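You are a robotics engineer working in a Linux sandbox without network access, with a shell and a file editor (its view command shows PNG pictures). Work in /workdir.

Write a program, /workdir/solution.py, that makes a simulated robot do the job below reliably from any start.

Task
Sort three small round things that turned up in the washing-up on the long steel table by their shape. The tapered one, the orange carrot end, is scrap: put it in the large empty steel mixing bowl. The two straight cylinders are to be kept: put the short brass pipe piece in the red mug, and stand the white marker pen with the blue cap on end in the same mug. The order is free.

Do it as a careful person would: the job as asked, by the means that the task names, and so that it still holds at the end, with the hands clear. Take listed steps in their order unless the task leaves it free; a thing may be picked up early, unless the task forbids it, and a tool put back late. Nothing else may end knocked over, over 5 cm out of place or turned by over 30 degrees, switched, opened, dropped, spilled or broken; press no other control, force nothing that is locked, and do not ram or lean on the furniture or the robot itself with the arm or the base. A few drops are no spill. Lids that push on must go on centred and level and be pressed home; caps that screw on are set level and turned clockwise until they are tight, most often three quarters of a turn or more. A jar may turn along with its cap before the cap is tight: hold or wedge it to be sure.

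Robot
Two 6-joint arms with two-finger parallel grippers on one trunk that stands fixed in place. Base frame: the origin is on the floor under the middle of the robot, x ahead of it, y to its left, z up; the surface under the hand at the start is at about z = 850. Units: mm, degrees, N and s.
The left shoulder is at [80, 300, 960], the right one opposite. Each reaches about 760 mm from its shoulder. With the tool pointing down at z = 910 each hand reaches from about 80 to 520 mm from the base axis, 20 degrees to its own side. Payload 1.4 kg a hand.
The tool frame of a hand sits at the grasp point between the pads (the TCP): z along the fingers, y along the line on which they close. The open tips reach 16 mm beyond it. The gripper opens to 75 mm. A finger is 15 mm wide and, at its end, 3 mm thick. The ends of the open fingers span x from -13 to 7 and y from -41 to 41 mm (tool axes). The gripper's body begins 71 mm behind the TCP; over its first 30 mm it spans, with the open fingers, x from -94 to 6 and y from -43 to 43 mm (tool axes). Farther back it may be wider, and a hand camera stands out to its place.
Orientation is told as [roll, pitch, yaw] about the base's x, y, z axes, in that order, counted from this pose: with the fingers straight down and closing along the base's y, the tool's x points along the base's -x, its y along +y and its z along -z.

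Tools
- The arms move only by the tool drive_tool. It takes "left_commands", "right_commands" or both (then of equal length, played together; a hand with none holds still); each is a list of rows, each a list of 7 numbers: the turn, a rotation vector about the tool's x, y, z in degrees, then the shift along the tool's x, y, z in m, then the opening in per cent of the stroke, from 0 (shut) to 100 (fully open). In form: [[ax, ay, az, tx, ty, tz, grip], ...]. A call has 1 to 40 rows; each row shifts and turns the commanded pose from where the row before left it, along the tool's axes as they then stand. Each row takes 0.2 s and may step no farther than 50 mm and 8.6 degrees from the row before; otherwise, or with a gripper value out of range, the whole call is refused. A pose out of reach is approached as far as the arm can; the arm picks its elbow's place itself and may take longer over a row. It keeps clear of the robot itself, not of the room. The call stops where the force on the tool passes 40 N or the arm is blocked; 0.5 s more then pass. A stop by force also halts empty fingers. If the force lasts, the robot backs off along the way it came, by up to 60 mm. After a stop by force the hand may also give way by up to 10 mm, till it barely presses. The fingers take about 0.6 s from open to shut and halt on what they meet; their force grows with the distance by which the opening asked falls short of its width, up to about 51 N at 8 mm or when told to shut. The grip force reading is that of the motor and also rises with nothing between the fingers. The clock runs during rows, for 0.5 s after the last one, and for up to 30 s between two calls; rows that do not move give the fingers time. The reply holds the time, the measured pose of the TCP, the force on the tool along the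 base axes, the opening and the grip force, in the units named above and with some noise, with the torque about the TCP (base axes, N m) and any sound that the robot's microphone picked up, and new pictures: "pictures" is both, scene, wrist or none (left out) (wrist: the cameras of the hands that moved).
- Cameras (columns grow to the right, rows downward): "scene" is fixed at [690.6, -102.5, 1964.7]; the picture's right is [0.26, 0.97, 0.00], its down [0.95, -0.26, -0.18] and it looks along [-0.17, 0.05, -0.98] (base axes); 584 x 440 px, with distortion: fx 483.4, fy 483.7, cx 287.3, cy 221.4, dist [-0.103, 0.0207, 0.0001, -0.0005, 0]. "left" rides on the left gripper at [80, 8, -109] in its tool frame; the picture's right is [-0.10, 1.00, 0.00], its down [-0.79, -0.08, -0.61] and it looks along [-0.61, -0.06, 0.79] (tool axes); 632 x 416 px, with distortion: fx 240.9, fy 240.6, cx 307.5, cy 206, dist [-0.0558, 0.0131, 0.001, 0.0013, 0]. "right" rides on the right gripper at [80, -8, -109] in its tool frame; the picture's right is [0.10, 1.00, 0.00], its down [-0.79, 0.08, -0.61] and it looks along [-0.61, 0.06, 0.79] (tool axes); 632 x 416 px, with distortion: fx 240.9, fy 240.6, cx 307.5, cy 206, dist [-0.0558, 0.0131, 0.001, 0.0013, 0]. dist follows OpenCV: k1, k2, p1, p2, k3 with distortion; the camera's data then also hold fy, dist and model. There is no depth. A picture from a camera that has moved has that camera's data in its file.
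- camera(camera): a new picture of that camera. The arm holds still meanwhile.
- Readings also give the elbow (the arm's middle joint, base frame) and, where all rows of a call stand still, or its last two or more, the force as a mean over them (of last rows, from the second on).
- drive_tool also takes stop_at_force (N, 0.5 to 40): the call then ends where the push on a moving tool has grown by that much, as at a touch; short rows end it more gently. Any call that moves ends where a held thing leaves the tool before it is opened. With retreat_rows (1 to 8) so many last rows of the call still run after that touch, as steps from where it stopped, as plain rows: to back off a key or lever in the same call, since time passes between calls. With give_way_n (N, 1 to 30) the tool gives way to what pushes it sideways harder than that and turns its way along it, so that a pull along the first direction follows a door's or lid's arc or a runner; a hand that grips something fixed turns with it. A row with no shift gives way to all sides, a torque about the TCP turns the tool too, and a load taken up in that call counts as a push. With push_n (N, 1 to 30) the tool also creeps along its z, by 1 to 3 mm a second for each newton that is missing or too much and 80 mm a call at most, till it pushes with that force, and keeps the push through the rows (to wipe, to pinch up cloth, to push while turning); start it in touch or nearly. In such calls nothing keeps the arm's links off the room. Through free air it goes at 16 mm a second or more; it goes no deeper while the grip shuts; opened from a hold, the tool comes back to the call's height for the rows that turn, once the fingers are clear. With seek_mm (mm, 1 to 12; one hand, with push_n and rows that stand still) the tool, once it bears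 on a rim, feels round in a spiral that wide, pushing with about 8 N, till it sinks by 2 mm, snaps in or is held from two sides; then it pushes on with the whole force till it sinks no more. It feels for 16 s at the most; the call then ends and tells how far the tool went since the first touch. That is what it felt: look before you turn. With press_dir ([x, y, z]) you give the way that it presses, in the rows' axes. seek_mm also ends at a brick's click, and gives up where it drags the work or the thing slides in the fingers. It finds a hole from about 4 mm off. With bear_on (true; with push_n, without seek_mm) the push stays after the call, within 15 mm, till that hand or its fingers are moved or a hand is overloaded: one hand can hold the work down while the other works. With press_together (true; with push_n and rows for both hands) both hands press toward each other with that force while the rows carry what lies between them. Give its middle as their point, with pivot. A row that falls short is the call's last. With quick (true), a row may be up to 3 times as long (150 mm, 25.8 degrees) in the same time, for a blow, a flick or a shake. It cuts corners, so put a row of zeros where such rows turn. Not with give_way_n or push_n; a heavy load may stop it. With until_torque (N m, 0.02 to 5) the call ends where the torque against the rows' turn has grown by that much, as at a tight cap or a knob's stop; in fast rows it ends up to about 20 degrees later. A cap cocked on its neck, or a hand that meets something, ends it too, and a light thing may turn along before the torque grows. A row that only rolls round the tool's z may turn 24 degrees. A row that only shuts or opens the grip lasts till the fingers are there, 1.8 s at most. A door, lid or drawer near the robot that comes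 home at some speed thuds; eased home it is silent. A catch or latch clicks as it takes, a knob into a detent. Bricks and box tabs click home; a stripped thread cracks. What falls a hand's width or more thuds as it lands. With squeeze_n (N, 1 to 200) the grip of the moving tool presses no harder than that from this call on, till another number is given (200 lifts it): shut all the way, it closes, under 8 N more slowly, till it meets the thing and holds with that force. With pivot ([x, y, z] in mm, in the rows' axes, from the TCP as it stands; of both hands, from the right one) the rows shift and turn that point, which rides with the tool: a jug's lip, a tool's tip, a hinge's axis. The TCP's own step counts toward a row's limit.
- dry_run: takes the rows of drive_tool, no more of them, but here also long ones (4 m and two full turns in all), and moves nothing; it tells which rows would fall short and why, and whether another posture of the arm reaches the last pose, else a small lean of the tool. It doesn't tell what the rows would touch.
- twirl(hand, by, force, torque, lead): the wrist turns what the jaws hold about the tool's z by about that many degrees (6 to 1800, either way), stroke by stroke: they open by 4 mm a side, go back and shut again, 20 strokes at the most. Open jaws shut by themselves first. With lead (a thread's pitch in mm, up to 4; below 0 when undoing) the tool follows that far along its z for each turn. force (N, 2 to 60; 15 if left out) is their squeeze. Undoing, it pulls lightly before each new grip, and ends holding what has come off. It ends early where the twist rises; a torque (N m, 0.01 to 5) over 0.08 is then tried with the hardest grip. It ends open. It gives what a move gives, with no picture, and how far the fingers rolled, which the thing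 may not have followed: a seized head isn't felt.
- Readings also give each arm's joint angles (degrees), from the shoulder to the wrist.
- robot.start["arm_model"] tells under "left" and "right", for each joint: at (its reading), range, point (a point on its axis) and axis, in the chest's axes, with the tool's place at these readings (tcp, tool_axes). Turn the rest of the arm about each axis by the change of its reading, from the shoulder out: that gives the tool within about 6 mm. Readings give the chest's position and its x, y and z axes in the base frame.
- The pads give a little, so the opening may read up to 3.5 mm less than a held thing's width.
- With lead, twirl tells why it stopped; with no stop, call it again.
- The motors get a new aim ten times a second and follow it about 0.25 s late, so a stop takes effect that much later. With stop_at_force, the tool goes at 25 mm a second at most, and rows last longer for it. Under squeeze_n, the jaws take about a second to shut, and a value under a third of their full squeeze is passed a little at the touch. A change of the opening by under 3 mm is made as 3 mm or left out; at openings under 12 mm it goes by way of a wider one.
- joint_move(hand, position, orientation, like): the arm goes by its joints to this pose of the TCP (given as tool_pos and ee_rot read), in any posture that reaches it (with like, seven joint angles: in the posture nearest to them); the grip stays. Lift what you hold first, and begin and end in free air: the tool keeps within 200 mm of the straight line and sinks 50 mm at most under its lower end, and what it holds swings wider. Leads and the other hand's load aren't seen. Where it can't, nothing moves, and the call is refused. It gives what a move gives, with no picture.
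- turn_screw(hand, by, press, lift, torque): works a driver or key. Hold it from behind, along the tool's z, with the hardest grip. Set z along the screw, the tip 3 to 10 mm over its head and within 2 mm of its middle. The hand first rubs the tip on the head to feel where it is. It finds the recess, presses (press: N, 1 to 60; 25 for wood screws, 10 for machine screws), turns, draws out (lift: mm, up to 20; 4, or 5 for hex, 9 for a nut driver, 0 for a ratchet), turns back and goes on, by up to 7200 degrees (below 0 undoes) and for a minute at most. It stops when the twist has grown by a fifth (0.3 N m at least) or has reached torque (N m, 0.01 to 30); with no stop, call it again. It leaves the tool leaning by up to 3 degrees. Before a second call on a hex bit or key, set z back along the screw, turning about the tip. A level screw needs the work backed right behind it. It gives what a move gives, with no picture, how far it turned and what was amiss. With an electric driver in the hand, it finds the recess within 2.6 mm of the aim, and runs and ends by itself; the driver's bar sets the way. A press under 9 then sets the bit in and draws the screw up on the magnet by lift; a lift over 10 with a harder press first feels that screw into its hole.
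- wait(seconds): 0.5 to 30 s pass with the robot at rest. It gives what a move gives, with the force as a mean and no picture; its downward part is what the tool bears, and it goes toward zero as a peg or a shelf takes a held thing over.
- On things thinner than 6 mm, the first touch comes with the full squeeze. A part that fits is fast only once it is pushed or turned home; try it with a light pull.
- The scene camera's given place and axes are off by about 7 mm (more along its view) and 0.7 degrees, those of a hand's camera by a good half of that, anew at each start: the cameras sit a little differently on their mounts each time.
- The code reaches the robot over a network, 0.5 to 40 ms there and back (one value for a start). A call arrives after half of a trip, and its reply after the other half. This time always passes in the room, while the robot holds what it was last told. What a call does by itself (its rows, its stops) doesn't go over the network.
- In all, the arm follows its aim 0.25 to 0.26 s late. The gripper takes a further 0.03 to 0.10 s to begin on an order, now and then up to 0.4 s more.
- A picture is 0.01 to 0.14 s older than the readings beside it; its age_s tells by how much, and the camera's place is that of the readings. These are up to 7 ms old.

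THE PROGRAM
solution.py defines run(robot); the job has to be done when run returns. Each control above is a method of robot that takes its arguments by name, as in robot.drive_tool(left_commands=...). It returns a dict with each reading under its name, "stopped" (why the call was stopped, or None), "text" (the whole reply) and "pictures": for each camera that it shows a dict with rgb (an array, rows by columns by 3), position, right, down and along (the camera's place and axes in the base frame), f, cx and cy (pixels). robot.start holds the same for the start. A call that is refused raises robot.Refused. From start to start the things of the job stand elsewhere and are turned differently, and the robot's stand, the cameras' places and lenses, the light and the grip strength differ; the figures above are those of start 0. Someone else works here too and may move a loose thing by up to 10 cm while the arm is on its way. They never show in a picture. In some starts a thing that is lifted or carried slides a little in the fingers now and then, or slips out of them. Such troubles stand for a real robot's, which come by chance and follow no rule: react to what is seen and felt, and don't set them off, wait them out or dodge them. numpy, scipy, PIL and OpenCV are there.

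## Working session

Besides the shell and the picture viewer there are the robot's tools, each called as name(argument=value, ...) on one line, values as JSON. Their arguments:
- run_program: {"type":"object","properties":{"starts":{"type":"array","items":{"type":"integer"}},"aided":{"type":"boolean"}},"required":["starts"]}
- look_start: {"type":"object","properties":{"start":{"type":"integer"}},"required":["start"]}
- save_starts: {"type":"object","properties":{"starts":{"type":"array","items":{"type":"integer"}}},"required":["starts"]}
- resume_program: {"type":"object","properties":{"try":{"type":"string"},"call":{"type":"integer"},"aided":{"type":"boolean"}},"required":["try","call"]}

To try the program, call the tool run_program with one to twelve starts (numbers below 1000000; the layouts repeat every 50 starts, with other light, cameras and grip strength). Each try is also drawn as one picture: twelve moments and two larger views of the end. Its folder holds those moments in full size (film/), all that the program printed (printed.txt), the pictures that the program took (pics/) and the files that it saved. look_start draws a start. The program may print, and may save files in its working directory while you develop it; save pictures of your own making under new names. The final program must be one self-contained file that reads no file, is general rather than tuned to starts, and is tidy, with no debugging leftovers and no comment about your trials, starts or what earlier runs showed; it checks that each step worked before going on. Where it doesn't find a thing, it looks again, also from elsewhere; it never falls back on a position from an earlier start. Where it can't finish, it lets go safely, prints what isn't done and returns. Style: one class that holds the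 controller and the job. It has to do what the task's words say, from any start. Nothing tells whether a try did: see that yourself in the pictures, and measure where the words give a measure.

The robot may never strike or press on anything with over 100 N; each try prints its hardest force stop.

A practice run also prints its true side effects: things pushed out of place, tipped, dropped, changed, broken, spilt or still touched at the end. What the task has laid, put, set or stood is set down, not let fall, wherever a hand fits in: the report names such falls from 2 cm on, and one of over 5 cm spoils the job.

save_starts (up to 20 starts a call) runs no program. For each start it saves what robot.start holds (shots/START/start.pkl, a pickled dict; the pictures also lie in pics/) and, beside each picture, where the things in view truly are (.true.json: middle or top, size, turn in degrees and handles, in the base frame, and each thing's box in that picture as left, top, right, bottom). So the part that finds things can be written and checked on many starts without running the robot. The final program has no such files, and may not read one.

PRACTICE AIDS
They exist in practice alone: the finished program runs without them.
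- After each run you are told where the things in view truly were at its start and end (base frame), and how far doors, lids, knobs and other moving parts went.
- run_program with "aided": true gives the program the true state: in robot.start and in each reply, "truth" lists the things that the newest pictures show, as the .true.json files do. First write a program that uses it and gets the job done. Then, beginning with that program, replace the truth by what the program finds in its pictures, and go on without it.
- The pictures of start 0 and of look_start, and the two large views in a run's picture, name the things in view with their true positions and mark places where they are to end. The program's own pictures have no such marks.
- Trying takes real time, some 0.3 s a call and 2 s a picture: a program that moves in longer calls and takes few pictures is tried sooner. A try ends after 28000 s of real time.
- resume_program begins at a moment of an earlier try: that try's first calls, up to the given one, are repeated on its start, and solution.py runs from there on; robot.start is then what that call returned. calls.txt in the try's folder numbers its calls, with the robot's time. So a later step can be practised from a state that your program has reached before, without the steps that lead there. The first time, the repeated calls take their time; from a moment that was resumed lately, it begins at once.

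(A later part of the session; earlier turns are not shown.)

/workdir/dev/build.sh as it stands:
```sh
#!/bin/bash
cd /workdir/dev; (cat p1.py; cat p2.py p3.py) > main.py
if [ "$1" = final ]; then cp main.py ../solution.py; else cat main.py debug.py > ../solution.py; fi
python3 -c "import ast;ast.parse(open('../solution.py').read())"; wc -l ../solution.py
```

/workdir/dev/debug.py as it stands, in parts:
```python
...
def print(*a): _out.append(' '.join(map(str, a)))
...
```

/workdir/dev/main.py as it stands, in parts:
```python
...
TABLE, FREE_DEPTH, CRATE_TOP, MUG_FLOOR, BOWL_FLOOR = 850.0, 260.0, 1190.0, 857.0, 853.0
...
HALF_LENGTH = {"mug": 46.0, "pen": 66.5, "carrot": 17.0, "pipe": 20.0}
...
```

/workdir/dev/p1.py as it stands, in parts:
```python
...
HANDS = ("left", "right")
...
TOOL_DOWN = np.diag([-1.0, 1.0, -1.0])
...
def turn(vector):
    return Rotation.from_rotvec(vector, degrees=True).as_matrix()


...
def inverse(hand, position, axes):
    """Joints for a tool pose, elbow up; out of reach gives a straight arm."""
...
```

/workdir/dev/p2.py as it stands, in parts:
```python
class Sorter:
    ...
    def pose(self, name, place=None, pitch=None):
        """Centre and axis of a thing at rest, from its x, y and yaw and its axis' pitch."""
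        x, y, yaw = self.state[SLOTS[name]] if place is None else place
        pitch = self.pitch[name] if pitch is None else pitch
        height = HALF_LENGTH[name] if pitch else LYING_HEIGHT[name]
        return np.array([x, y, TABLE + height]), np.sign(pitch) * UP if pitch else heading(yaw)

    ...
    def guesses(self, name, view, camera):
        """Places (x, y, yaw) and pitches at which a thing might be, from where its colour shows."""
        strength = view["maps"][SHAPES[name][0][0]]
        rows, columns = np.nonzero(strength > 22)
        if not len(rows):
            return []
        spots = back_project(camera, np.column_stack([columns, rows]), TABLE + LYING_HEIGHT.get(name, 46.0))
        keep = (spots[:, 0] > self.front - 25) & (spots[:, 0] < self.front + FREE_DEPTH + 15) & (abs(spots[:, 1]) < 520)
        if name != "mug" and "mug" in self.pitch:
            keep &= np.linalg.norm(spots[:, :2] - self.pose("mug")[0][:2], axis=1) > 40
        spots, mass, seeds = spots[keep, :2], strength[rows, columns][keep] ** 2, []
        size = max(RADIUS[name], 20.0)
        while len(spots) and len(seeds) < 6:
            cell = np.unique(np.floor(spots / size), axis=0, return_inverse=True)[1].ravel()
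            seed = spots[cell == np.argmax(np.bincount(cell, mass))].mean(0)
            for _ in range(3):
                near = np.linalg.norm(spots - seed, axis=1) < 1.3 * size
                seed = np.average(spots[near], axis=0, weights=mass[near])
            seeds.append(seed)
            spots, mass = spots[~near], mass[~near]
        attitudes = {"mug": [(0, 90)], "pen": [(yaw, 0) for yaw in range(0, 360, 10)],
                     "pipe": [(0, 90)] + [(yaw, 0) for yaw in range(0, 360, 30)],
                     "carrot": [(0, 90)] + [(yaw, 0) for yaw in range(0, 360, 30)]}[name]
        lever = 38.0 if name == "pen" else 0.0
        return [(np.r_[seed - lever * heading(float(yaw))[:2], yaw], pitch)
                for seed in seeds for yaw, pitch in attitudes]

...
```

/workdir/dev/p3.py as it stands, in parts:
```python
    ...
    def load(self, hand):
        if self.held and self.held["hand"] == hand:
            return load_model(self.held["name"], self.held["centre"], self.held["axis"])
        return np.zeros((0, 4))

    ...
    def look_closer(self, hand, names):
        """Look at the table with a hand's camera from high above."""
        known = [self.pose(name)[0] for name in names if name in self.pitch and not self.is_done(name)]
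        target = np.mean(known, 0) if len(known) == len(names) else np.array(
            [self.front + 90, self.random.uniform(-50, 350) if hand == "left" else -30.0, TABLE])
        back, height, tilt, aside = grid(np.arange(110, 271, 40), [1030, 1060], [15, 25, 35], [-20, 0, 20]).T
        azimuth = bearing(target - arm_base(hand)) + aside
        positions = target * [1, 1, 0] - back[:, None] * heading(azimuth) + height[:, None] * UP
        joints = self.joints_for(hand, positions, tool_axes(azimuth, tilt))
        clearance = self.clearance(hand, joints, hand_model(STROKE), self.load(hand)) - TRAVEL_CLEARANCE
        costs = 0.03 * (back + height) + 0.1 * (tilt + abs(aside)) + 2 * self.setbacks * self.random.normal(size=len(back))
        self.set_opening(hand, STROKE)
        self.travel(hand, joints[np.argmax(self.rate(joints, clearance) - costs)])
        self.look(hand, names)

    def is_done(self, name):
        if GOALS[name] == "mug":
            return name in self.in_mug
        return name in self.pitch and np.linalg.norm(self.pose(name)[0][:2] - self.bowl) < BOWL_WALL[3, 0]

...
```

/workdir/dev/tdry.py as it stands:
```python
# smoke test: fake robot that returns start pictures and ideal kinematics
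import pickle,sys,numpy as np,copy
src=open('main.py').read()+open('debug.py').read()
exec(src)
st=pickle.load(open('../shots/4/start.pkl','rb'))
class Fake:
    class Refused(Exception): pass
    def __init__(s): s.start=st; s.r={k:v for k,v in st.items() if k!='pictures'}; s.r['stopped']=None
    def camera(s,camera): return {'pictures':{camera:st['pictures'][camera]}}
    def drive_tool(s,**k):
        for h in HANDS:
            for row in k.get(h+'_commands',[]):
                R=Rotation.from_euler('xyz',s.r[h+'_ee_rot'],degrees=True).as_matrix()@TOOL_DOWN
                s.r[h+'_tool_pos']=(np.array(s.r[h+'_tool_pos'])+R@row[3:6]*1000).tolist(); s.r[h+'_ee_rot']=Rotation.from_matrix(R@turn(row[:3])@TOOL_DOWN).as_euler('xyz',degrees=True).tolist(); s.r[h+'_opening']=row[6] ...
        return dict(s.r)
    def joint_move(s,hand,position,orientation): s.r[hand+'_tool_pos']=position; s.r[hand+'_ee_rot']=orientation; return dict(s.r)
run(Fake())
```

```bash
cd /workdir/dev && python3 - <<'E'
s=open('p3.py').read()
s=s.replace("for name in names if name in self.pitch and not self.is_done(name)]\n        target","for name in names if name in self.pitch]\n        target")
open('p3.py','w').write(s)
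E
./build.sh; timeout 200 python3 tdry.py; tail -n +10 out.txt | head -30 | cut -c1-220
```

```text
1335 ../solution.py
["Setback: the pipe can't be taken where it is now", "Setback: the pipe can't be taken where it is now", "Setback: the pipe can't be taken where it is now", "Setback: the pipe can't be taken where it is now", "Setback: the pipe can't be taken where it is now", "Setback: the pipe can't be taken where it is now", "Setback: the pipe can't be taken where it is now", "Setback: the pipe can't be taken where it is now", "Setback: the pipe can't be taken where it is now", "Setback: the pipe can't be taken where it is now", "Setback: the pipe can't be taken where it is now", "Setback: the pipe can't be taken where it is now"]
mount right [-14.6 -14.6 -14.6]
[27] opening right 75 -> 75.0 f=0.0
    route right n=70 clear=[ 48.  38.  34.  62.  42. 120. 143. 125. 103.  89.] (0.1s)
[30] t=0 look right gone=['carrot'] (0.2s)
    route right n=78 clear=[ 89. 117. 138. 153. 155. 133.  99.  72.  51.  72.  42.  50.] (0.1s)
[34] opening left 75 -> 75.0 f=0.1
    route left n=52 clear=[ 61.  57.  53.  81. 117. 155. 180. 168. 153. 143. 133.] (0.1s)
[37] t=0 look left gone=[] (0.2s)
    route left n=53 clear=[130. 138. 148. 163. 180. 171. 131.  94.  62.  50.  68.] (0.1s)
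[41] t=0 look scene gone=[] carrot@[505.1  27.6] mug@[601.2  83.1] pen@[544.2 197.1] pipe@[494.4  95.5] (0.6s)
[41] PLAN (1.9s)
[42] opening left 52 -> 52.0 f=0.1
[42] APPROACH left pipe->mug sc=13.7 p=[492.5  98.8 892.8] az=-60 tilt=42 way=[-15.4  26.7  57.2] q=[-19.  26.  98.  21. -26.  33.] op=52.0
    route left n=44 clear=[ 52.  49.  59.  85. 110. 140. 156. 133. 119.  98.  67.] (0.1s)
    glide n=1 miss=[-0. -0.  0.] rot=[-0.  0. -0.] F=[0.1, -0.1, -0.4]
[46] t=0 look left gone=[] (0.3s)
[47] t=0 look scene gone=[] carrot@[504.9  27.7] mug@[601.1  83.2] pen@[544.  197.2] pipe@[ 713.5 -143.7] (0.5s)
  -> False
Setback: the pipe can't be taken where it is now
    route left n=45 clear=[ 67.  87. 102. 122. 139. 158. 132. 103.  78.  54.  57.  57.] (0.1s)
[52] t=0 look scene gone=[] carrot@[504.7  27.8] mug@[600.9  83.2] pen@[543.8 197.3] pipe@[494.1  95.6] (0.8s)
[52] PLAN (2.0s)
[53] opening left 52 -> 52.0 f=0.1
[53] APPROACH left pipe->mug sc=16.0 p=[491.   95.6 893.1] az=0 tilt=36 way=[-26.6   0.   59.3] q=[-29.  28.  94.  26.  17. -24.] op=52.0
    route left n=47 clear=[ 52.  52.  59.  82. 112. 145. 173. 151. 127.  96.  72.  55.] (0.1s)
    glide n=1 miss=[-0. -0.  0.] rot=[-0. -0.  0.] F=[0.1, -0.1, -0.4]
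[57] t=0 look left gone=[] (0.2s)
[58] t=0 look scene gone=[] carrot@[504.6  28. ] mug@[600.8  83.3] pen@[543.7 197.3] pipe@[ 713.2 -143.7] (0.4s)
  -> False
Setback: the pipe can't be taken where it is now
```

```bash
cd /workdir/dev && python3 - <<'E'
s=open('p2.py').read()
s=s.replace("        keep = (spots[:, 0] > self.front - 25) & (spots[:, 0] < self.front + FREE_DEPTH + 15) & (abs(spots[:, 1]) < 520)\n",
"""        depth = spots[:, 0] - self.front
        keep = (depth > -25) & (depth < FREE_DEPTH - (20 if name == "pipe" else -15)) & (abs(spots[:, 1]) < 520)
        if name in self.pitch:
            keep &= np.linalg.norm(spots - self.pose(name)[0], axis=1) < 130 + HALF_LENGTH[name]
""")
open('p2.py','w').write(s)
E
./build.sh
```

```text
1338 ../solution.py
```

run_program(starts=[4], aided=true)

```text
start 4: the program ran to its end; ended at 557 s after 278 calls; force stops 0; side effects: none; picture: runs/009_start4/film.png
truly, at the start (base frame, mm): carrot end middle [514.0, 40.0, 867.0], turned 38.0 degrees; large mixing bowl middle [558.0, -275.0, 908.0], turned -90.0 degrees; brass nipple middle [503.0, 107.0, 870.0], turned 18.0 degrees; mug middle [611.0, 77.0, 896.0], turned -84.0 degrees; marker pen middle [552.0, 207.0, 859.0], turned 128.0 degrees; stemmed glass middle [715.0, -455.0, 918.0], turned -90.0 degrees; brass stand middle [762.0, -195.0, 970.0], turned -82.0 degrees; long tongs middle [494.0, -627.0, 863.0], turned -77.0 degrees; teaspoon middle [815.0, -341.0, 971.0], turned -86.0 degrees; table spoon middle [820.0, -305.0, 1000.0], turned -110.0 degrees; serving spoon middle [687.0, -549.0, 1004.0], turned 99.0 degrees; table fork middle [820.0, -316.0, 986.0], turned -96.0 degrees; tongs arm middle [543.0, -640.0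, 860.0], turned to -0.0 degrees (shut 0.0, open 14.0); serving spoon middle [650.0, -572.0, 993.0], turned 136.0 degrees; table fork middle [811.0, -352.0, 1004.0], turned -68.0 degrees; griddle turner middle [573.0, -645.0, 996.0], turned -75.0 degrees
truly, at the end (base frame, mm): carrot end middle [601.0, -250.0, 871.0], turned 86.0 degrees; large mixing bowl middle [558.0, -275.0, 908.0], turned -90.0 degrees; brass nipple middle [625.0, 87.0, 877.0], turned 58.0 degrees; mug middle [612.0, 75.0, 896.0], turned -85.0 degrees; marker pen middle [617.0, 101.0, 920.0], turned 14.0 degrees; griddle turner middle [573.0, -645.0, 996.0], turned -75.0 degrees; sanitiser spray middle [550.0, 620.0, 985.0], turned 0.0 degrees; serving spoon middle [634.0, -607.0, 1000.0], turned 119.0 degrees; serving spoon middle [650.0, -572.0, 993.0], turned 136.0 degrees; serving spoon middle [658.0, -634.0, 997.0], turned 92.0 degrees; serving spoon middle [687.0, -549.0, 1004.0], turned 99.0 degrees; long tongs middle [494.0, -627.0, 863.0], turned -77.0 degrees; tongs arm middle [543.0, -640.0, 860.0], turned to -0.0 degrees (shut 0.0, open 14.0); serving spoon middle [699.0, -575.0, 983.0], turned 75.0 degrees; serving spoon middle [685.0, -657.0, 1000.0], turned -66.0 degrees; serving spoon middle [722.0, -644.0, 996.0], turned -10.0 degrees
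truly, parts that move: tongs arm turns from 0 (shut) to 14 (open) degrees: -0 at the start, -0 to -0 on the way, -0 at the end; sanitiser spray trigger turns from 0 (shut) to 20 (open) degrees: -0 at the start, -0 to -0 on the way, -0 at the end
['Setback: the left hand is held up', 'Setback: the left hand does not get to its place', 'Setback: no clear way for the right arm', 'Setback: the left hand is held up', 'Setback: the left hand is held up', 'Setback: the left hand is held up', 'Setback: the left hand is held up']
```

```bash
cd /workdir && cut -c1-250 runs/009_start4/out.txt
```

```text
[0] t=0 look scene gone=[] carrot[ -8.5 -12.6] mug[ -7.6 -10.9] pen[ -7.4 -10.1] pipe[ -8.1 -11.6] (0.5s)
    route left n=33 clear=[151. 158. 138. 117.  98.  79.  62.  61.  69.  79.  62.] (0.1s)
    route right n=78 clear=[84. 75. 66. 59. 52. 47. 43. 37. 43. 61. 55. 51.] (0.1s)
[18] t=42 look scene gone=[] carrot[ -8.6 -12.4] mug[ -7.8 -10.7] pen[ -7.5 -10. ] pipe[ -8.2 -11.5] (0.6s)
[19] opening left 35 -> 35.0 f=0.0
[21] opening left 75 -> 75.0 f=0.0
mount left [ 3.  -4.8 -1.6]
[23] opening right 35 -> 35.0 f=0.1
[25] opening right 75 -> 75.0 f=0.1
mount right [-0.6 -2.  -1. ]
[27] opening right 75 -> 75.0 f=0.1
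    route right n=70 clear=[ 48.  38.  34.  61.  41. 119. 143. 124. 102.  88.] (0.1s)
[30] t=67 look right gone=[] carrot[-4.2 -5.2] mug[-3.9 -4.1] pen[-3.2 -3.5] pipe[-3.8 -5. ] (0.7s)
    route right n=78 clear=[ 79. 113. 135. 146. 152. 129.  95.  70.  56.  76.  44.  52.] (0.1s)
[34] opening left 75 -> 75.0 f=0.0
    route left n=52 clear=[ 62.  57.  53.  80. 114. 152. 180. 167. 154. 144. 133.] (0.1s)
[37] t=98 look left gone=[] carrot[-3.5 -4.7] mug[-3.5 -4.2] pen[-3.3 -3.9] pipe[-3.2 -4.6] (0.7s)
    route left n=52 clear=[127. 140. 157. 167. 181. 145. 108.  75.  49.  62.  61.] (0.1s)
[41] t=111 look scene gone=[] carrot[-3.9 -5.3] mug[-3.6 -4.2] pen[-3.1 -3.7] pipe[-3.3 -4.6] (0.6s)
[41] PLAN (1.6s)
[42] opening left 52 -> 51.9 f=0.1
[42] APPROACH left pipe->mug sc=13.7 p=[497.8 105.7 892.8] az=-60 tilt=42 way=[-15.4  26.7  57.2] q=[-17.  26.  98.  21. -28.  31.] op=52.0
    route left n=44 clear=[ 55.  52.  61.  84. 109. 138. 150. 129. 116.  97.  66.] (0.1s)
    glide n=1 miss=[-1.8 -1.3  0.2] rot=[ 0.1  0.3 -0.3] F=[2.6, 0.6, 0.8]
[46] t=126 look left gone=[] carrot[-3.9 -4. ] mug[-4.3 -3.9] pen[-4. -3.] pipe[-3.4 -4.2] (0.7s)
    glide n=2 miss=[-0.9 -1.   0.3] rot=[-0.  -0.2 -0.2] F=[-2.3, 1.1, 1.8]
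[49] t=130 look left gone=[] carrot[-3.8 -4.4] mug[-4.3 -4.1] pen[-4.1 -3.4] pipe[-3.4 -4.2] (0.7s)
    glide n=3 miss=[ 0.1 -0.2 -0.8] rot=[ 0.1 -0.1  0.1] F=[0.1, 0.3, 1.1]
[53] t=134 look left gone=[] carrot[-3.7 -4.3] mug[-4.2 -4.1] pen[-4.  -3.4] pipe[-3.3 -4.2] (0.8s)
    glide n=3 miss=[ 1.3 -0.4  0.4] rot=[-0.1 -0.3  0. ] F=[3.2, -0.5, -0.5]
  -> True
[57] opening left 0 -> 21.6 f=42.8
[61] t=145 look left gone=[] carrot[-4.1 -4.1] mug[-4.3 -3.9] pen[-4.1 -2.9] | held c=[12.3  0.  18.9] ax=[-68.6  -0.7 -72.8] sup=0.69 op=21.6 err=[-3.  -3.7 -1.2] true=[486. 131. 928.] (0.4s)
[61] APPROACH left mug-> sc=-3.0 p=[615.2  85.4 923.7] az=-24 tilt=40 way=[ 0.  0. 70.] q=[-20.  49.  55.  35.  -3.  -1.] op=None
    route left n=50 clear=[62. 42. 38. 42. 49. 56. 62. 51. 43. 28.] (0.1s)
Setback: the left hand is held up
[66] APPROACH left mug-> sc=-2.4 p=[615.9  87.6 923.7] az=-12 tilt=40 way=[-13.2   2.8  68.7] q=[-22.  49.  54.  36.   6. -11.] op=None
    route left n=13 clear=[24. 24. 24. 24. 24. 24. 24. 24. 25. 25. 26. 26. 26.] (0.1s)
    glide n=1 miss=[0.8 1.2 2.2] rot=[-0.3 -0.5  0.1] F=[-0.3, 0.2, -1.5]
[69] t=165 look left gone=[] mug[-3.6 -3.6] | held c=[12.7  0.  19.2] ax=[-67.6  -0.2 -73.7] sup=0.59 op=21.6 err=[-2.7 -3.6 -0.8] true=[607.  95. 964.] (0.7s)
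    glide n=4 miss=[-0.6 -1.8  2.5] rot=[0.1 0.1 0.1] F=[2.0, -0.5, 1.8]
[74] t=172 look left gone=[] mug[-3.7 -4.2] | held c=[12.7  0.  19.2] ax=[-67.6  -0.2 -73.7] sup=0.20 op=21.6 err=[-3.3 -4.3 -1. ] true=[617.  92. 932.] (0.7s)
Setback: the left hand does not get to its place
[85] APPROACH left mug-> sc=-1.2 p=[615.9  85.1 924. ] az=-24 tilt=40 way=[-12.3   5.5  68.7] q=[-20.  49.  53.  36.  -3.  -1.] op=None
    route left n=8 clear=[26. 26. 26. 26. 26. 26. 26. 26.] (0.1s)
    glide n=1 miss=[-1.1 -0.5 -0.7] rot=[ 0.   0.  -0.1] F=[-13.0, 5.6, -5.9]
[88] t=191 look left gone=[] mug[-3.5 -3.6] | held c=[12.8 -0.  19.1] ax=[-67.1   0.2 -74.1] sup=0.61 op=21.6 err=[-2.9 -3.6 -1.7] true=[607.  91. 971.] (0.4s)
    glide n=2 miss=[ 0.5 -0.6 -0.2] rot=[0.1 0.1 0. ] F=[5.0, -2.6, 2.2]
[91] t=194 look left gone=[] carrot[-2.8 -3.2] mug[-3.6 -3.8] | held c=[12.8 -0.  19.1] ax=[-67.1   0.2 -74.1] sup=0.21 op=21.6 err=[-3.4 -4.  -0.5] true=[617.  90. 929.] (0.8s)
    glide n=3 miss=[-0.2  0.2 -0.6] rot=[0.1 0.1 0. ] F=[-7.2, 2.4, -2.5]
[95] t=198 look left gone=[] carrot[-2.9 -3. ] mug[-3.7 -3.8] | held c=[12.8 -0.  19.1] ax=[-67.1   0.2 -74.1] sup=0.00 op=21.6 err=[-2.6 -4.2 -0.4] true=[621.  89. 901.] (0.8s)
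    glide n=1 miss=[ 0.7 -0.2 -0.6] rot=[-0.1 -0.  -0.2] F=[13.1, -4.7, 2.6]
  -> True
[97] opening left 29 -> 28.6 f=0.1
[102] t=207 look left gone=[] mug[-4.8 -3.9] (0.3s)
    route left n=64 clear=[ 38.  46.  54.  66.  87. 114. 137. 108.  78.  53.  54.] (0.1s)
[106] t=222 look scene gone=[] carrot[-3.8 -4.3] mug[-4. -4.] pen[-3.4 -3.1] (0.4s)
[106] PLAN (1.2s)
[107] opening right 55 -> 55.0 f=0.1
[107] APPROACH right carrot->bowl sc=41.6 p=[508.4  36.1 878.4] az=-12 tilt=36 way=[-26.    5.5  59.3] q=[ 42.  56.  47.  52. -27.  48.] op=55.0
    route right n=105 clear=[ 59.  53.  51.  75. 116. 100. 110.  84.  74.  67.  54.] (0.1s)
    glide n=1 miss=[-0.6 -0.4  1.2] rot=[-0.2  0.2 -0.3] F=[-1.3, -2.5, 0.5]
[112] t=250 look right gone=[] carrot[-3.8 -3.3] mug[-4.3 -3.9] pen[-3.1 -3.4] (0.6s)
    glide n=2 miss=[-0.5  0.2 -3.1] rot=[-0.1  0.  -0. ] F=[0.6, 0.5, 2.3]
[115] t=253 look right gone=[] carrot[-4.  -3.3] mug[-4.5 -4.3] pen[-3.2 -3.7] (0.6s)
    glide n=3 miss=[-0.7  0.3 -1.2] rot=[-0.2  0.2  0.3] F=[-2.1, -1.5, 0.4]
[119] t=258 look right gone=[] carrot[-3.8 -3. ] mug[-4.5 -3.8] pen[-3.3 -3.5] (0.7s)
    glide n=1 miss=[ 0.3  0.6 -0. ] rot=[-0.3 -0.  -0.1] F=[-6.2, -5.2, -0.1]
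  -> True
[121] opening right 0 -> 31.5 f=14.1
[126] t=268 look right gone=[] mug[-4.5 -3.9] pen[-3.3 -3.5] | held c=[5.1 0.  9.5] ax=[-59.8   0.5 -80.2] sup=0.91 op=31.5 err=[-4.  -3.1 -0.7] true=[489.  43. 928.] (0.4s)
[126] APPROACH right None-> sc=19.2 p=[ 595.2 -253.8  882.5] az=36 tilt=30 way=[ 0.  0. 70.] q=[  2.  48.  60.  45.  18. -30.] op=None
    route right n=83 clear=[64. 59. 55. 64. 54. 39. 57. 51. 49. 42. 34.] (0.1s)
    glide n=1 miss=[ 0.2 -1.3 -3.2] rot=[-0.2  0.2 -0. ] F=[-6.0, -0.3, -2.6]
[131] t=288 look right gone=['pen'] | held c=[5.2 0.1 9.3] ax=[-60.4   1.1 -79.7] sup=0.81 op=31.5 err=[-3.8 -5.5 -3.3] true=[ 599. -249.  942.] (0.2s)
    glide n=2 miss=[-0.7  0.3  0.5] rot=[0.2 0.1 0.1] F=[7.3, 0.9, 1.8]
[134] t=291 look right gone=['pen'] | held c=[5.  0.2 9.1] ax=[-61.1   0.6 -79.2] sup=0.99 op=31.5 err=[-3.5 -4.2 -2.3] true=[ 598. -249.  903.] (0.2s)
    glide n=3 miss=[ 0.2 -0.4 -1. ] rot=[ 0.1  0.2 -0.2] F=[4.6, -0.4, -0.1]
[138] t=295 look right gone=[] | held c=[5.1 0.1 8.9] ax=[-61.9   0.4 -78.5] sup=0.82 op=31.5 err=[-3.7 -4.1 -1.8] true=[ 599. -250.  873.] (0.1s)
    glide n=3 miss=[-0.  -0.3  0.8] rot=[-0.1 -0.2  0.2] F=[-6.2, 1.0, -0.5]
  -> True
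[142] opening right 48 -> 47.5 f=0.1
[147] t=305 look right gone=['pen'] carrot[-4.  -3.6] (0.3s)
Setback: no clear way for the right arm
    route right n=88 clear=[31. 60. 87. 66. 42. 22.  9. 21. 41. 43. 50.] (0.1s)
[152] t=326 look scene gone=[] carrot[-3.8 -4.9] mug[-4.2 -3.8] pen[-3.3 -3.2] (0.5s)
[152] PLAN (0.4s)
[153] opening left 66 -> 66.4 f=0.0
[153] APPROACH left pen->mug sc=25.9 p=[521.2 242.2 868.3] az=-262 tilt=-18 way=[-1.9 13.4 63.6] q=[  6.  43.  75.  59. -19. -97.] op=66.0
    route left n=73 clear=[ 60.  61.  43.  40.  36.  53.  74.  99. 101.  74.  54.] (0.1s)
    glide n=1 miss=[ 1.5 -0.2  1.9] rot=[-0.1 -0.1  0. ] F=[2.7, 1.4, 1.1]
[157] t=346 look left gone=[] pen[-3.1 -3.5] (0.5s)
    glide n=2 miss=[-1.6 -1.  -2.2] rot=[-0.1  0.5  0.1] F=[0.4, 1.1, 1.1]
[160] t=349 look left gone=[] pen[-2.9 -3.6] (0.5s)
    glide n=2 miss=[ 0.2  1.  -0.6] rot=[ 0.  -0.2 -0.1] F=[0.1, 1.3, 1.8]
[163] t=352 look left gone=[] pen[-3.  -3.6] (0.6s)
    glide n=4 miss=[-0.9 -0.  -0.4] rot=[ 0.   0.2 -0.1] F=[-0.7, -0.1, 1.2]
  -> True
[168] opening left 0 -> 23.1 f=26.8
[172] t=365 look left gone=[] | held c=[42.8  0.  22.6] ax=[-95.1   0.  -30.9] sup=0.19 op=23.1 err=[-6.9  3.4 -0.2] true=[533. 205. 924.] (0.7s)
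[172] APPROACH left mug-> sc=20.4 p=[603.7  90.9 971.1] az=-36 tilt=60 way=[ 17.7 -12.8 102.7] q=[-16.  30.  86.   3. -18.   6.] op=None
    route left n=64 clear=[ 44.  50.  66.  86. 108. 100.  88.  77.  61.  55.  43.] (0.2s)
    glide n=1 miss=[-1.1  1.   2.9] rot=[-0.2 -0.5  0.1] F=[6.7, -1.5, 1.9]
[176] t=381 look left gone=[] | held c=[42.8  0.  22.6] ax=[-95.1   0.  -30.9] sup=0.21 op=22.9 err=[-1.8 -3.1  5.8] true=[ 621.   83. 1022.] (0.7s)
[177] t=381 look scene gone=[] carrot[-3.9 -5. ] | held c=[42.8  0.  22.6] ax=[-95.1   0.  -30.9] sup=0.21 op=22.9 err=[-1.8 -3.   5.8] true=[ 621.   83. 1022.] (0.2s)
    glide n=8 miss=[ 0.7 -0.5  5.8] rot=[-0.1 -0.8 -0.1] F=[5.2, -1.7, 2.1]
[186] t=393 look left gone=[] mug[-3.5 -3. ] | held c=[42.8  0.  22.6] ax=[-95.1   0.  -30.9] sup=0.23 op=22.7 err=[-1.2 -2.4  4.7] true=[611.  88. 964.] (1.0s)
Setback: the left hand is held up
[190] APPROACH left mug-> sc=21.3 p=[574.5  90.2 969.9] az=24 tilt=76 way=[ -6.7  -3.  104.7] q=[-35.  31.  94. -12.  55. -26.] op=None
    route left n=48 clear=[31. 35. 33. 30. 30. 30. 30. 29. 28. 27. 26. 23.] (0.3s)
    glide n=1 miss=[-1.1 -0.6 -3.6] rot=[0.4 0.6 0.1] F=[-0.5, 0.7, -1.8]
[194] t=411 look left gone=[] | held c=[44.4 -1.8 15.8] ax=[-99.8  -0.2   6.4] sup=0.36 op=22.7 err=[-9.5 -6.3  6.6] true=[ 581.   94. 1018.] (0.7s)
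[195] t=411 look scene gone=[] carrot[-3.8 -5. ] mug[-3.8 -3.6] | held c=[44.4 -1.8 15.8] ax=[-99.8  -0.2   6.4] sup=0.36 op=22.7 err=[-9.6 -6.3  6.7] true=[ 581.   94. 1018.] (0.3s)
  -> False
[195] APPROACH left mug-> sc=25.3 p=[599.6  98.1 969. ] az=-42 tilt=80 way=[ 18.3 -16.8 102. ] q=[-12.  28. 108. -36. -30.   2.] op=None
    route left n=53 clear=[17. 19. 26. 36. 44. 46. 45. 39. 35. 38. 28.] (0.2s)
    glide n=1 miss=[-0.3 -0.7 -0.5] rot=[0.  0.1 0. ] F=[2.9, -1.5, 0.7]
[200] t=427 look left gone=[] | held c=[45.9 -3.1 22.3] ax=[-98.5   0.5 -17.3] sup=0.67 op=22.7 err=[-4.2 -3.1  4.4] true=[ 630.   72. 1017.] (0.7s)
[201] t=427 look scene gone=[] carrot[-3.7 -5.1] | held c=[45.9 -3.1 22.3] ax=[-98.5   0.5 -17.3] sup=0.67 op=22.7 err=[-4.2 -3.1  4.4] true=[ 630.   72. 1017.] (0.2s)
  -> False
[201] APPROACH left mug-> sc=22.9 p=[596.9  86.  973.6] az=-54 tilt=68 way=[ 13.3 -17.4 102.7] q=[-12.  31.  89.  -3. -39.  15.] op=None
    route left n=24 clear=[15. 15. 15. 15. 15. 16. 17. 18. 19. 20. 21. 21.] (0.1s)
    glide n=1 miss=[-1.  -1.1  1. ] rot=[ 0.1 -0.1 -0.5] F=[0.4, -0.7, 1.9]
[205] t=436 look left gone=[] | held c=[46.1 -2.9 22.6] ax=[-98.4   1.  -17.7] sup=0.78 op=22.4 err=[-6.  -6.1  1.1] true=[ 615.   69. 1025.] (0.2s)
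[206] t=436 look scene gone=[] carrot[-3.7 -5.1] | held c=[46.1 -2.9 22.6] ax=[-98.4   1.  -17.7] sup=0.78 op=22.4 err=[-6.  -6.1  1.1] true=[ 615.   69. 1025.] (0.2s)
    glide n=4 miss=[ 1.2 -0.6  3.2] rot=[-0.3 -0.7 -0.1] F=[6.8, -1.1, 1.2]
[211] t=442 look left gone=[] mug[-3.2 -3.5] | held c=[46.1 -2.9 22.4] ax=[-98.5   0.9 -17.4] sup=0.64 op=22.4 err=[-5.1 -4.5  1.9] true=[608.  78. 964.] (0.4s)
Setback: the left hand is held up
[215] APPROACH left mug-> sc=24.4 p=[595.3  98.5 973.7] az=-78 tilt=72 way=[  4.  -14.1 104. ] q=[ -6.  44.  66.  24. -65.  40.] op=None
    route left n=31 clear=[23. 24. 25. 26. 26. 26. 26. 26. 26. 25. 25.] (0.2s)
    glide n=1 miss=[-2.9 -0.2 -5.7] rot=[0.6 1.6 0.4] F=[-2.2, 0.0, -2.1]
[218] t=456 look left gone=[] | held c=[46.1 -2.9 22.5] ax=[-98.5   0.7 -17.4] sup=0.57 op=22.4 err=[-3.9 -5.9  5.6] true=[ 598.   83. 1016.] (0.7s)
[219] t=456 look scene gone=[] carrot[-3.6 -5.2] mug[-3.6 -3.8] | held c=[46.1 -2.9 22.5] ax=[-98.5   0.7 -17.4] sup=0.57 op=22.4 err=[-4.1 -6.   4.7] true=[ 598.   83. 1017.] (0.3s)
    glide n=3 miss=[ 0.9 -0.   1.7] rot=[-0.3 -0.3 -0.4] F=[0.4, -1.1, -0.6]
[223] t=461 look left gone=[] mug[-3.9 -3.8] | held c=[46.1 -2.9 22.4] ax=[-98.5   0.8 -17.1] sup=0.46 op=22.4 err=[-6.1 -2.9  1.8] true=[603.  88. 964.] (0.9s)
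Setback: the left hand is held up
[227] APPROACH left mug-> sc=23.6 p=[583.5 102.8 971.1] az=-66 tilt=84 way=[ -2.1   6.7 104.8] q=[ -5.  34. 100. -34. -60.   7.] op=None
    route left n=49 clear=[25. 27. 29. 30. 30. 30. 30. 30. 29. 29. 28. 25. 21.] (0.2s)
    glide n=1 miss=[ 3.5 -0.7  3.1] rot=[ 0.2 -1.2  0.1] F=[0.7, -0.2, -2.7]
[231] t=480 look left gone=[] | held c=[45.9 -2.8 22.4] ax=[-98.6   0.4 -16.6] sup=0.38 op=22.4 err=[-5.9 -2.2  2.3] true=[ 596.   94. 1029.] (0.7s)
[232] t=480 look scene gone=[] carrot[-3.5 -5.2] mug[-4.1 -4. ] | held c=[45.9 -2.8 22.4] ax=[-98.6   0.4 -16.6] sup=0.38 op=22.4 err=[-6.  -3.2  2.3] true=[ 596.   95. 1029.] (0.3s)
    glide n=4 miss=[-0.2 -0.2 -0.4] rot=[ 0.2 -0.2 -0.1] F=[0.5, 0.7, 1.6]
[237] t=486 look left gone=[] | held c=[45.9 -2.8 22.4] ax=[-98.6   0.4 -16.6] sup=0.26 op=22.4 err=[-7.  -5.8  2.6] true=[594.  94. 962.] (0.8s)
[238] t=486 look scene gone=[] carrot[-3.6 -5.3] mug[-4.1 -4.1] | held c=[45.9 -2.8 22.4] ax=[-98.6   0.4 -16.6] sup=0.26 op=22.4 err=[-7.  -5.8  2.6] true=[594.  94. 962.] (0.3s)
Setback: the left hand is held up
[244] APPROACH left mug-> sc=22.8 p=[597.3 102.9 973.6] az=24 tilt=68 way=[ 20.5   9.6 102.5] q=[-31.  35.  81.   8.  48. -32.] op=None
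    route left n=69 clear=[21. 29. 37. 45. 40. 37. 33. 28. 24. 22. 21. 20.] (0.2s)
    glide n=2 miss=[ 0.1 -0.4  2.8] rot=[-0.1 -0.   0. ] F=[-0.6, 0.9, -1.7]
[249] t=513 look left gone=[] | held c=[46.  -2.7 22. ] ax=[-98.5   0.4 -17.2] sup=0.76 op=22.4 err=[-4.1 -4.2  3. ] true=[ 626.  115. 1025.] (0.2s)
[250] t=513 look scene gone=[] carrot[-3.6 -5.3] | held c=[46.  -2.7 22. ] ax=[-98.5   0.4 -17.2] sup=0.76 op=22.4 err=[-4.1 -4.2  3. ] true=[ 626.  115. 1025.] (0.2s)
    glide n=3 miss=[ 0.3  1.2 -0.2] rot=[ 0.1 -0.  -0. ] F=[6.4, -2.8, 0.8]
[254] t=518 look left gone=[] mug[-4.1 -3.2] | held c=[46.2 -2.7 21.6] ax=[-98.6   0.  -16.8] sup=0.62 op=22.4 err=[-4.8 -5.8  2.7] true=[614. 113. 959.] (0.4s)
    glide n=7 miss=[ 1.  -1.1  2.4] rot=[-0.2 -0.5  0. ] F=[1.0, -0.2, 3.3]
[262] t=527 look left gone=[] mug[-4.1 -3.4] | held c=[46.2 -2.7 21.6] ax=[-98.6   0.  -16.8] sup=0.21 op=22.4 err=[-4.5 -5.5  2.4] true=[607. 106. 924.] (1.0s)
    glide n=6 miss=[0.7 0.3 2.9] rot=[-0.2 -0.6  0.4] F=[-2.9, 2.3, 3.3]
  -> True
[269] opening left 38 -> 38.5 f=0.0
[274] t=543 look left gone=[] mug[-4.3 -3.4] (0.3s)
    route left n=59 clear=[ 48.  36.  61. 105. 126. 138. 154. 123.  91.  65.  44.  53.] (0.1s)
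[278] t=557 look scene gone=[] carrot[-3.6 -5.3] mug[-3.9 -3.1] (0.3s)
```

View /workdir/runs/009_start4/film.png

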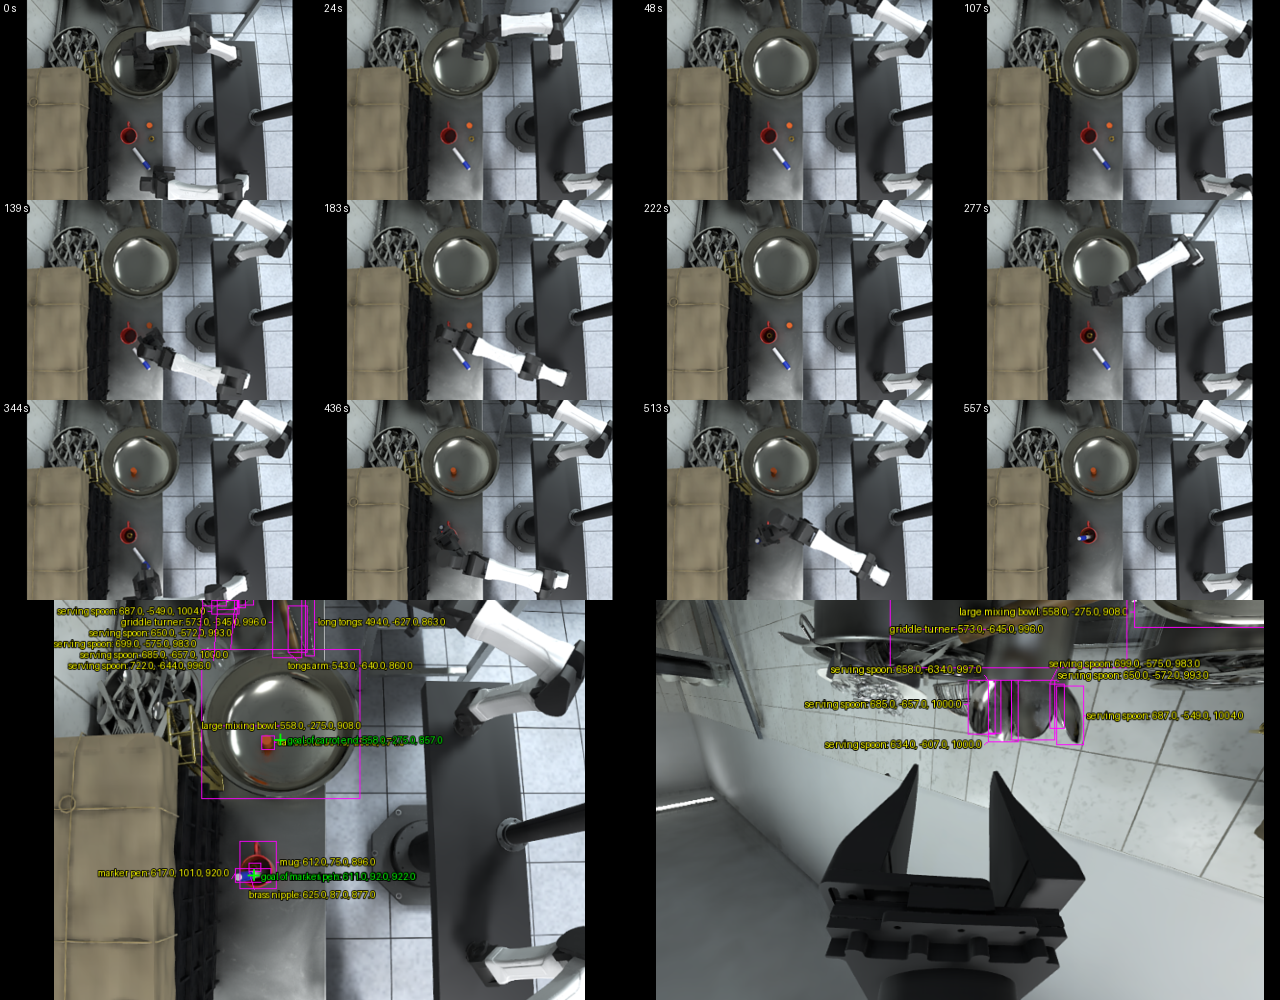

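```bash
cd /workdir/dev && cat > tsv.py <<'E'
import pickle,sys,numpy as np
exec(open('p1.py').read())
np.set_printoptions(precision=2,suppress=True,linewidth=200,floatmode='fixed',sign=' ')
L=[e for e in pickle.load(open(f'../runs/{sys.argv[1]}/log.pkl','rb')) if e[0]!='look']
def rp(r,h): return np.array(r[h+'_tool_pos']),Rotation.from_euler('xyz',r[h+'_ee_rot'],degrees=True).as_matrix()@TOOL_DOWN
cmd={h:rp(L[0][2],h) for h in HANDS}; q={h:inverse(h,*cmd[h]) for h in HANDS}
rng=[tuple(map(int,a.split('-'))) for a in sys.argv[2:]]
for i,(n,k,r) in enumerate(L):
    if n=='joint_move': h=k['hand']; cmd[h]=np.array(k['position']),Rotation.from_euler('xyz',k['orientation'],degrees=True).as_matrix()@TOOL_DOWN
    elif n=='drive_tool':
        h='left' if 'left_commands' in k else 'right'; p,R=cmd[h]
        for row in k[h+'_commands']: p=p+R@row[3:6]*1000; R=R@turn(row[:3])
        cmd[h]=p,R
    else: continue
    q1=inverse(h,*rp(r,h)); qc=inverse(h,*cmd[h])
    if any(a<=i<=b for a,b in rng): print(i,f"{r['time']:.1f}",h[0],len(k.get(h+'_commands',[])),'moved',q1-q[h],'lead',qc-q1,'z',r[h+'_tool_pos'][2],'F',np.array(r[h+'_ft_force']).round().astype(int))
    q[h]=q1
E
python3 tsv.py 009_start4 58-95 177-189 207-214
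```

```text
58 142.2 l 4 moved [ 0.83 -2.23 -0.48  4.03 -0.17  0.75] lead [ 0.16 -1.26 -0.44  0.08 -0.41  0.37] z 914.3 F [ 0 -1 -2]
59 143.5 l 4 moved [ 1.17 -3.57 -0.54  3.96 -0.81  1.24] lead [ 0.15 -0.71 -0.94  0.06 -0.42  0.30] z 938.8 F [-1 -1 -3]
60 144.8 l 4 moved [ 1.01 -1.74 -2.26  4.47 -0.56  0.96] lead [ 0.26 -1.04 -0.44 -0.21 -0.52  0.40] z 958.4 F [ 0 -1 -2]
62 153.9 l 40 moved [ -4.12  26.21 -53.46  17.86  19.02 -27.25] lead [-0.05  0.96 -1.49  0.39  0.06 -0.31] z 1022.6 F [-10   3  -5]
63 156.6 l 11 moved [ -2.08   9.16 -10.60   3.64   7.57  -7.30] lead [-0.16  1.83 -3.17  1.32  0.22 -0.34] z 990.3 F [-2  0 -1]
64 157.9 l 4 moved [-0.04  0.64 -0.58  0.92  0.04 -0.42] lead [-0.16  1.89 -3.40  1.42  0.27 -0.07] z 985.6 F [ 2  0  1]
65 159.2 l 4 moved [-0.05  0.83 -0.11  0.60  0.16  0.25] lead [-0.13  1.31 -3.29  1.19  0.17  0.32] z 976.7 F [-7  2 -4]
66 160.6 l 4 moved [-0.05 -0.90 -3.03  0.03 -0.48  0.08] lead [-0.08 -0.55 -0.26 -0.37 -0.06 -0.27] z 1004.7 F [ 6 -2  2]
67 164.0 l 14 moved [ -1.69  -6.63  14.95  -5.96   9.17 -10.67] lead [-0.10 -0.96 -0.33 -0.40  0.22 -0.23] z 988.9 F [12 -4  4]
68 165.3 l 4 moved [ 0.22 -0.90  0.42 -0.78 -0.07  0.00] lead [ 0.05 -0.26 -1.40  0.35  0.31 -0.22] z 996.7 F [ 0  0 -2]
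70 167.6 l 5 moved [-0.08  1.37  2.82 -2.73 -0.03  0.15] lead [ 0.32  0.34  0.65 -1.18 -0.52  0.37] z 970.9 F [ 9 -3  2]
71 168.9 l 4 moved [ 0.31 -0.40  4.84 -5.42 -1.00  0.46] lead [ 0.30 -0.45 -0.73 -0.32 -0.11  0.11] z 955.0 F [ 1  0  0]
72 170.2 l 4 moved [ 0.15 -0.25 -2.09  2.04  0.09 -0.21] lead [ 0.18 -0.20 -0.18 -0.36  0.44 -0.26] z 966.8 F [-3  1 -2]
73 171.5 l 4 moved [-0.34  0.55 -0.21 -0.59  0.45 -0.28] lead [ 0.11  0.37  0.79 -1.45  0.15 -0.01] z 964.0 F [ 2  0  2]
75 173.6 l 4 moved [ 0.27  0.55  4.17 -4.39 -0.42 -0.01] lead [ 0.02  0.33 -1.01  0.12  0.14 -0.22] z 940.7 F [ 2 -1  2]
76 174.9 l 4 moved [-0.06  0.47 -0.19 -0.72  0.33  0.04] lead [-0.01  0.46  0.54 -1.16  0.15  0.21] z 938.9 F [-1  0  1]
77 176.2 l 4 moved [-0.05  0.04  1.56 -1.19 -0.01 -0.04] lead [ 0.01  0.48 -0.32 -0.60 -0.02  0.26] z 930.8 F [ 1  0  1]
78 177.5 l 4 moved [-0.03 -0.11 -0.18  0.50 -0.05  0.09] lead [ 0.05  0.61 -0.85 -0.10 -0.00  0.18] z 932.0 F [-2  1 -1]
79 178.8 l 4 moved [-0.03  0.51 -1.47  0.14  0.11 -0.03] lead [ 0.08  0.21  0.35 -1.04 -0.12  0.19] z 936.2 F [-3  1  0]
80 180.2 l 4 moved [ 0.06 -0.05  0.32 -0.37  0.05 -0.01] lead [ 0.09 -0.76  0.62 -0.92 -0.17  0.20] z 935.4 F [ 6 -4  2]
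81 181.5 l 4 moved [ 0.03 -0.08  1.55 -0.85 -0.01 -0.01] lead [ 0.07 -0.90 -0.40 -0.05 -0.28  0.21] z 927.8 F [ 7 -5  0]
82 182.9 l 4 moved [ 0.07 -0.75 -1.04  2.67 -0.19 -0.25] lead [-0.13 -1.08 -1.39  0.68 -0.04 -0.05] z 936.4 F [-5  2 -5]
83 184.2 l 4 moved [-0.17 -1.31 -4.94  5.23  0.11  0.05] lead [-0.13 -0.57 -0.57 -0.36  0.25  0.30] z 970.4 F [ 9 -4  2]
84 185.5 l 4 moved [-0.00 -0.13 -3.53  3.06 -0.01  0.25] lead [-0.23  0.71 -0.77  0.08  0.33  0.08] z 988.0 F [-5  3 -3]
85 186.8 l 4 moved [-0.08  0.59 -4.99  4.60 -0.05 -0.02] lead [-0.30  0.90 -1.08  0.29  0.45 -0.32] z 1004.3 F [-9  4 -4]
86 189.3 l 9 moved [ 1.58 -0.89  1.35 -1.46 -8.57 10.17] lead [ 0.18 -0.05 -0.86 -0.02 -0.31  0.39] z 1007.4 F [ 5 -2  0]
87 190.6 l 4 moved [ 0.01  0.29  0.10  0.53 -0.09  0.29] lead [ 0.24  1.17 -1.78  0.59 -0.28  0.29] z 1002.7 F [-13   6  -6]
89 192.3 l 4 moved [ 0.02  0.21  5.10 -4.71  0.11  0.08] lead [ 0.31 -0.65 -0.39 -0.54 -0.40  0.34] z 977.9 F [12 -6  3]
90 193.6 l 4 moved [ 0.14  0.48  3.22 -4.19  0.01  0.11] lead [ 0.36  0.67  0.29 -0.87 -0.41  0.38] z 961.3 F [ 5 -3  2]
92 195.8 l 4 moved [ 0.04  0.48  2.65 -3.03 -0.03  0.03] lead [ 0.33  0.75 -0.20 -0.50 -0.44  0.37] z 945.7 F [ 0  0  1]
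93 197.1 l 4 moved [ 0.01  0.35  2.49 -2.73 -0.07  0.08] lead [ 0.36  1.01 -0.90 -0.21 -0.51  0.32] z 931.8 F [ 2 -1  2]
94 198.4 l 4 moved [ 0.01  0.37 -0.93  0.56 -0.00  0.00] lead [ 0.35  0.81 -1.20  0.28 -0.57  0.29] z 933.0 F [-7  2 -2]
178 383.4 l 4 moved [ 0.20 -1.89  8.38 -5.11 -0.27  0.22] lead [ 0.19 -1.02  0.23 -0.51 -0.16  0.24] z 1061.7 F [ 6 -2  2]
179 384.7 l 4 moved [ 0.03 -1.47  6.73 -5.57 -0.05  0.01] lead [ 0.28 -1.10  0.34 -0.74 -0.20  0.25] z 1043.2 F [ 6 -3  2]
180 386.1 l 4 moved [ 0.23 -1.14  5.64 -5.89 -0.40  0.02] lead [ 0.27 -0.85  0.71 -0.07  0.02  0.34] z 1030.7 F [ 7 -3  3]
181 387.4 l 4 moved [-0.00  0.12  0.35 -0.99  0.05 -0.11] lead [ 0.29  0.82  0.64  1.26  0.37  0.49] z 1030.1 F [ 1 -1  4]
182 388.7 l 4 moved [ 0.02 -0.05  0.02  0.45 -0.09  0.00] lead [ 0.27  0.93  0.65  1.88  0.58  0.61] z 1029.0 F [ 3 -1  5]
183 390.0 l 4 moved [-0.02 -0.03  0.11 -0.10  0.12 -0.01] lead [ 0.29  1.06  0.56  2.68  0.65  0.74] z 1028.7 F [ 0  0  2]
184 391.3 l 4 moved [ 0.00  0.30 -0.89  1.12 -0.05  0.11] lead [ 0.29  0.87  0.20  1.55  0.80  0.76] z 1028.9 F [-2  0  2]
185 392.6 l 4 moved [-0.02 -0.47  0.50 -0.02  0.19  0.27] lead [ 0.31 -0.57  0.95  1.57  0.75  0.54] z 1029.8 F [ 5 -2  2]
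187 394.9 l 4 moved [ 0.09 -0.79  2.89 -4.18 -0.69  0.08] lead [ 0.38 -0.13  1.71  0.77  0.50  0.57] z 1029.4 F [ 5 -3  3]
188 396.2 l 4 moved [-0.23  1.46 -5.98  7.21  0.63 -0.26] lead [-0.09  0.81 -1.21  0.94  0.45 -0.09] z 1037.0 F [-6  3 -2]
189 397.5 l 4 moved [ -0.14   2.34 -10.02   7.62   0.64   0.01] lead [ 0.03  0.52 -0.38  0.05 -0.09 -0.12] z 1065.0 F [-11   4  -5]
207 437.8 l 4 moved [ 0.35 -1.31  7.74 -6.12 -0.64 -0.01] lead [ 0.25 -0.74 -0.21  0.07 -0.16  0.29] z 1064.8 F [ 8 -4  2]
208 439.1 l 4 moved [ 0.25 -0.87  5.31 -3.95  0.43  0.09] lead [ 0.35 -0.89  0.21 -0.66  0.18  0.34] z 1045.6 F [ 6 -2  1]
209 440.4 l 4 moved [ 0.41 -0.54  5.05 -5.45 -0.52  0.00] lead [ 0.39 -0.89  0.70 -0.42 -0.14  0.46] z 1030.2 F [10 -3  3]
210 441.7 l 4 moved [ 0.08 -0.18  0.60 -0.66  0.00  0.07] lead [ 0.35 -0.75  0.50  0.89  0.38  0.49] z 1029.5 F [ 7 -1  1]
212 443.4 l 4 moved [ 0.27 -0.04  2.45 -5.15 -1.40 -0.05] lead [ 0.32  0.57  1.12  1.93  1.07  0.71] z 1028.4 F [ 7 -1  4]
213 444.8 l 4 moved [-0.28  0.13 -5.44  6.89  1.02 -0.30] lead [-0.19  0.75 -1.04  0.48  0.14  0.03] z 1045.8 F [ 2  0  0]
214 446.1 l 4 moved [-0.67  1.28 -7.62  6.74  0.77  0.19] lead [-0.03  0.63 -0.89  0.61  0.04  0.50] z 1068.9 F [-6  2 -2]
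```

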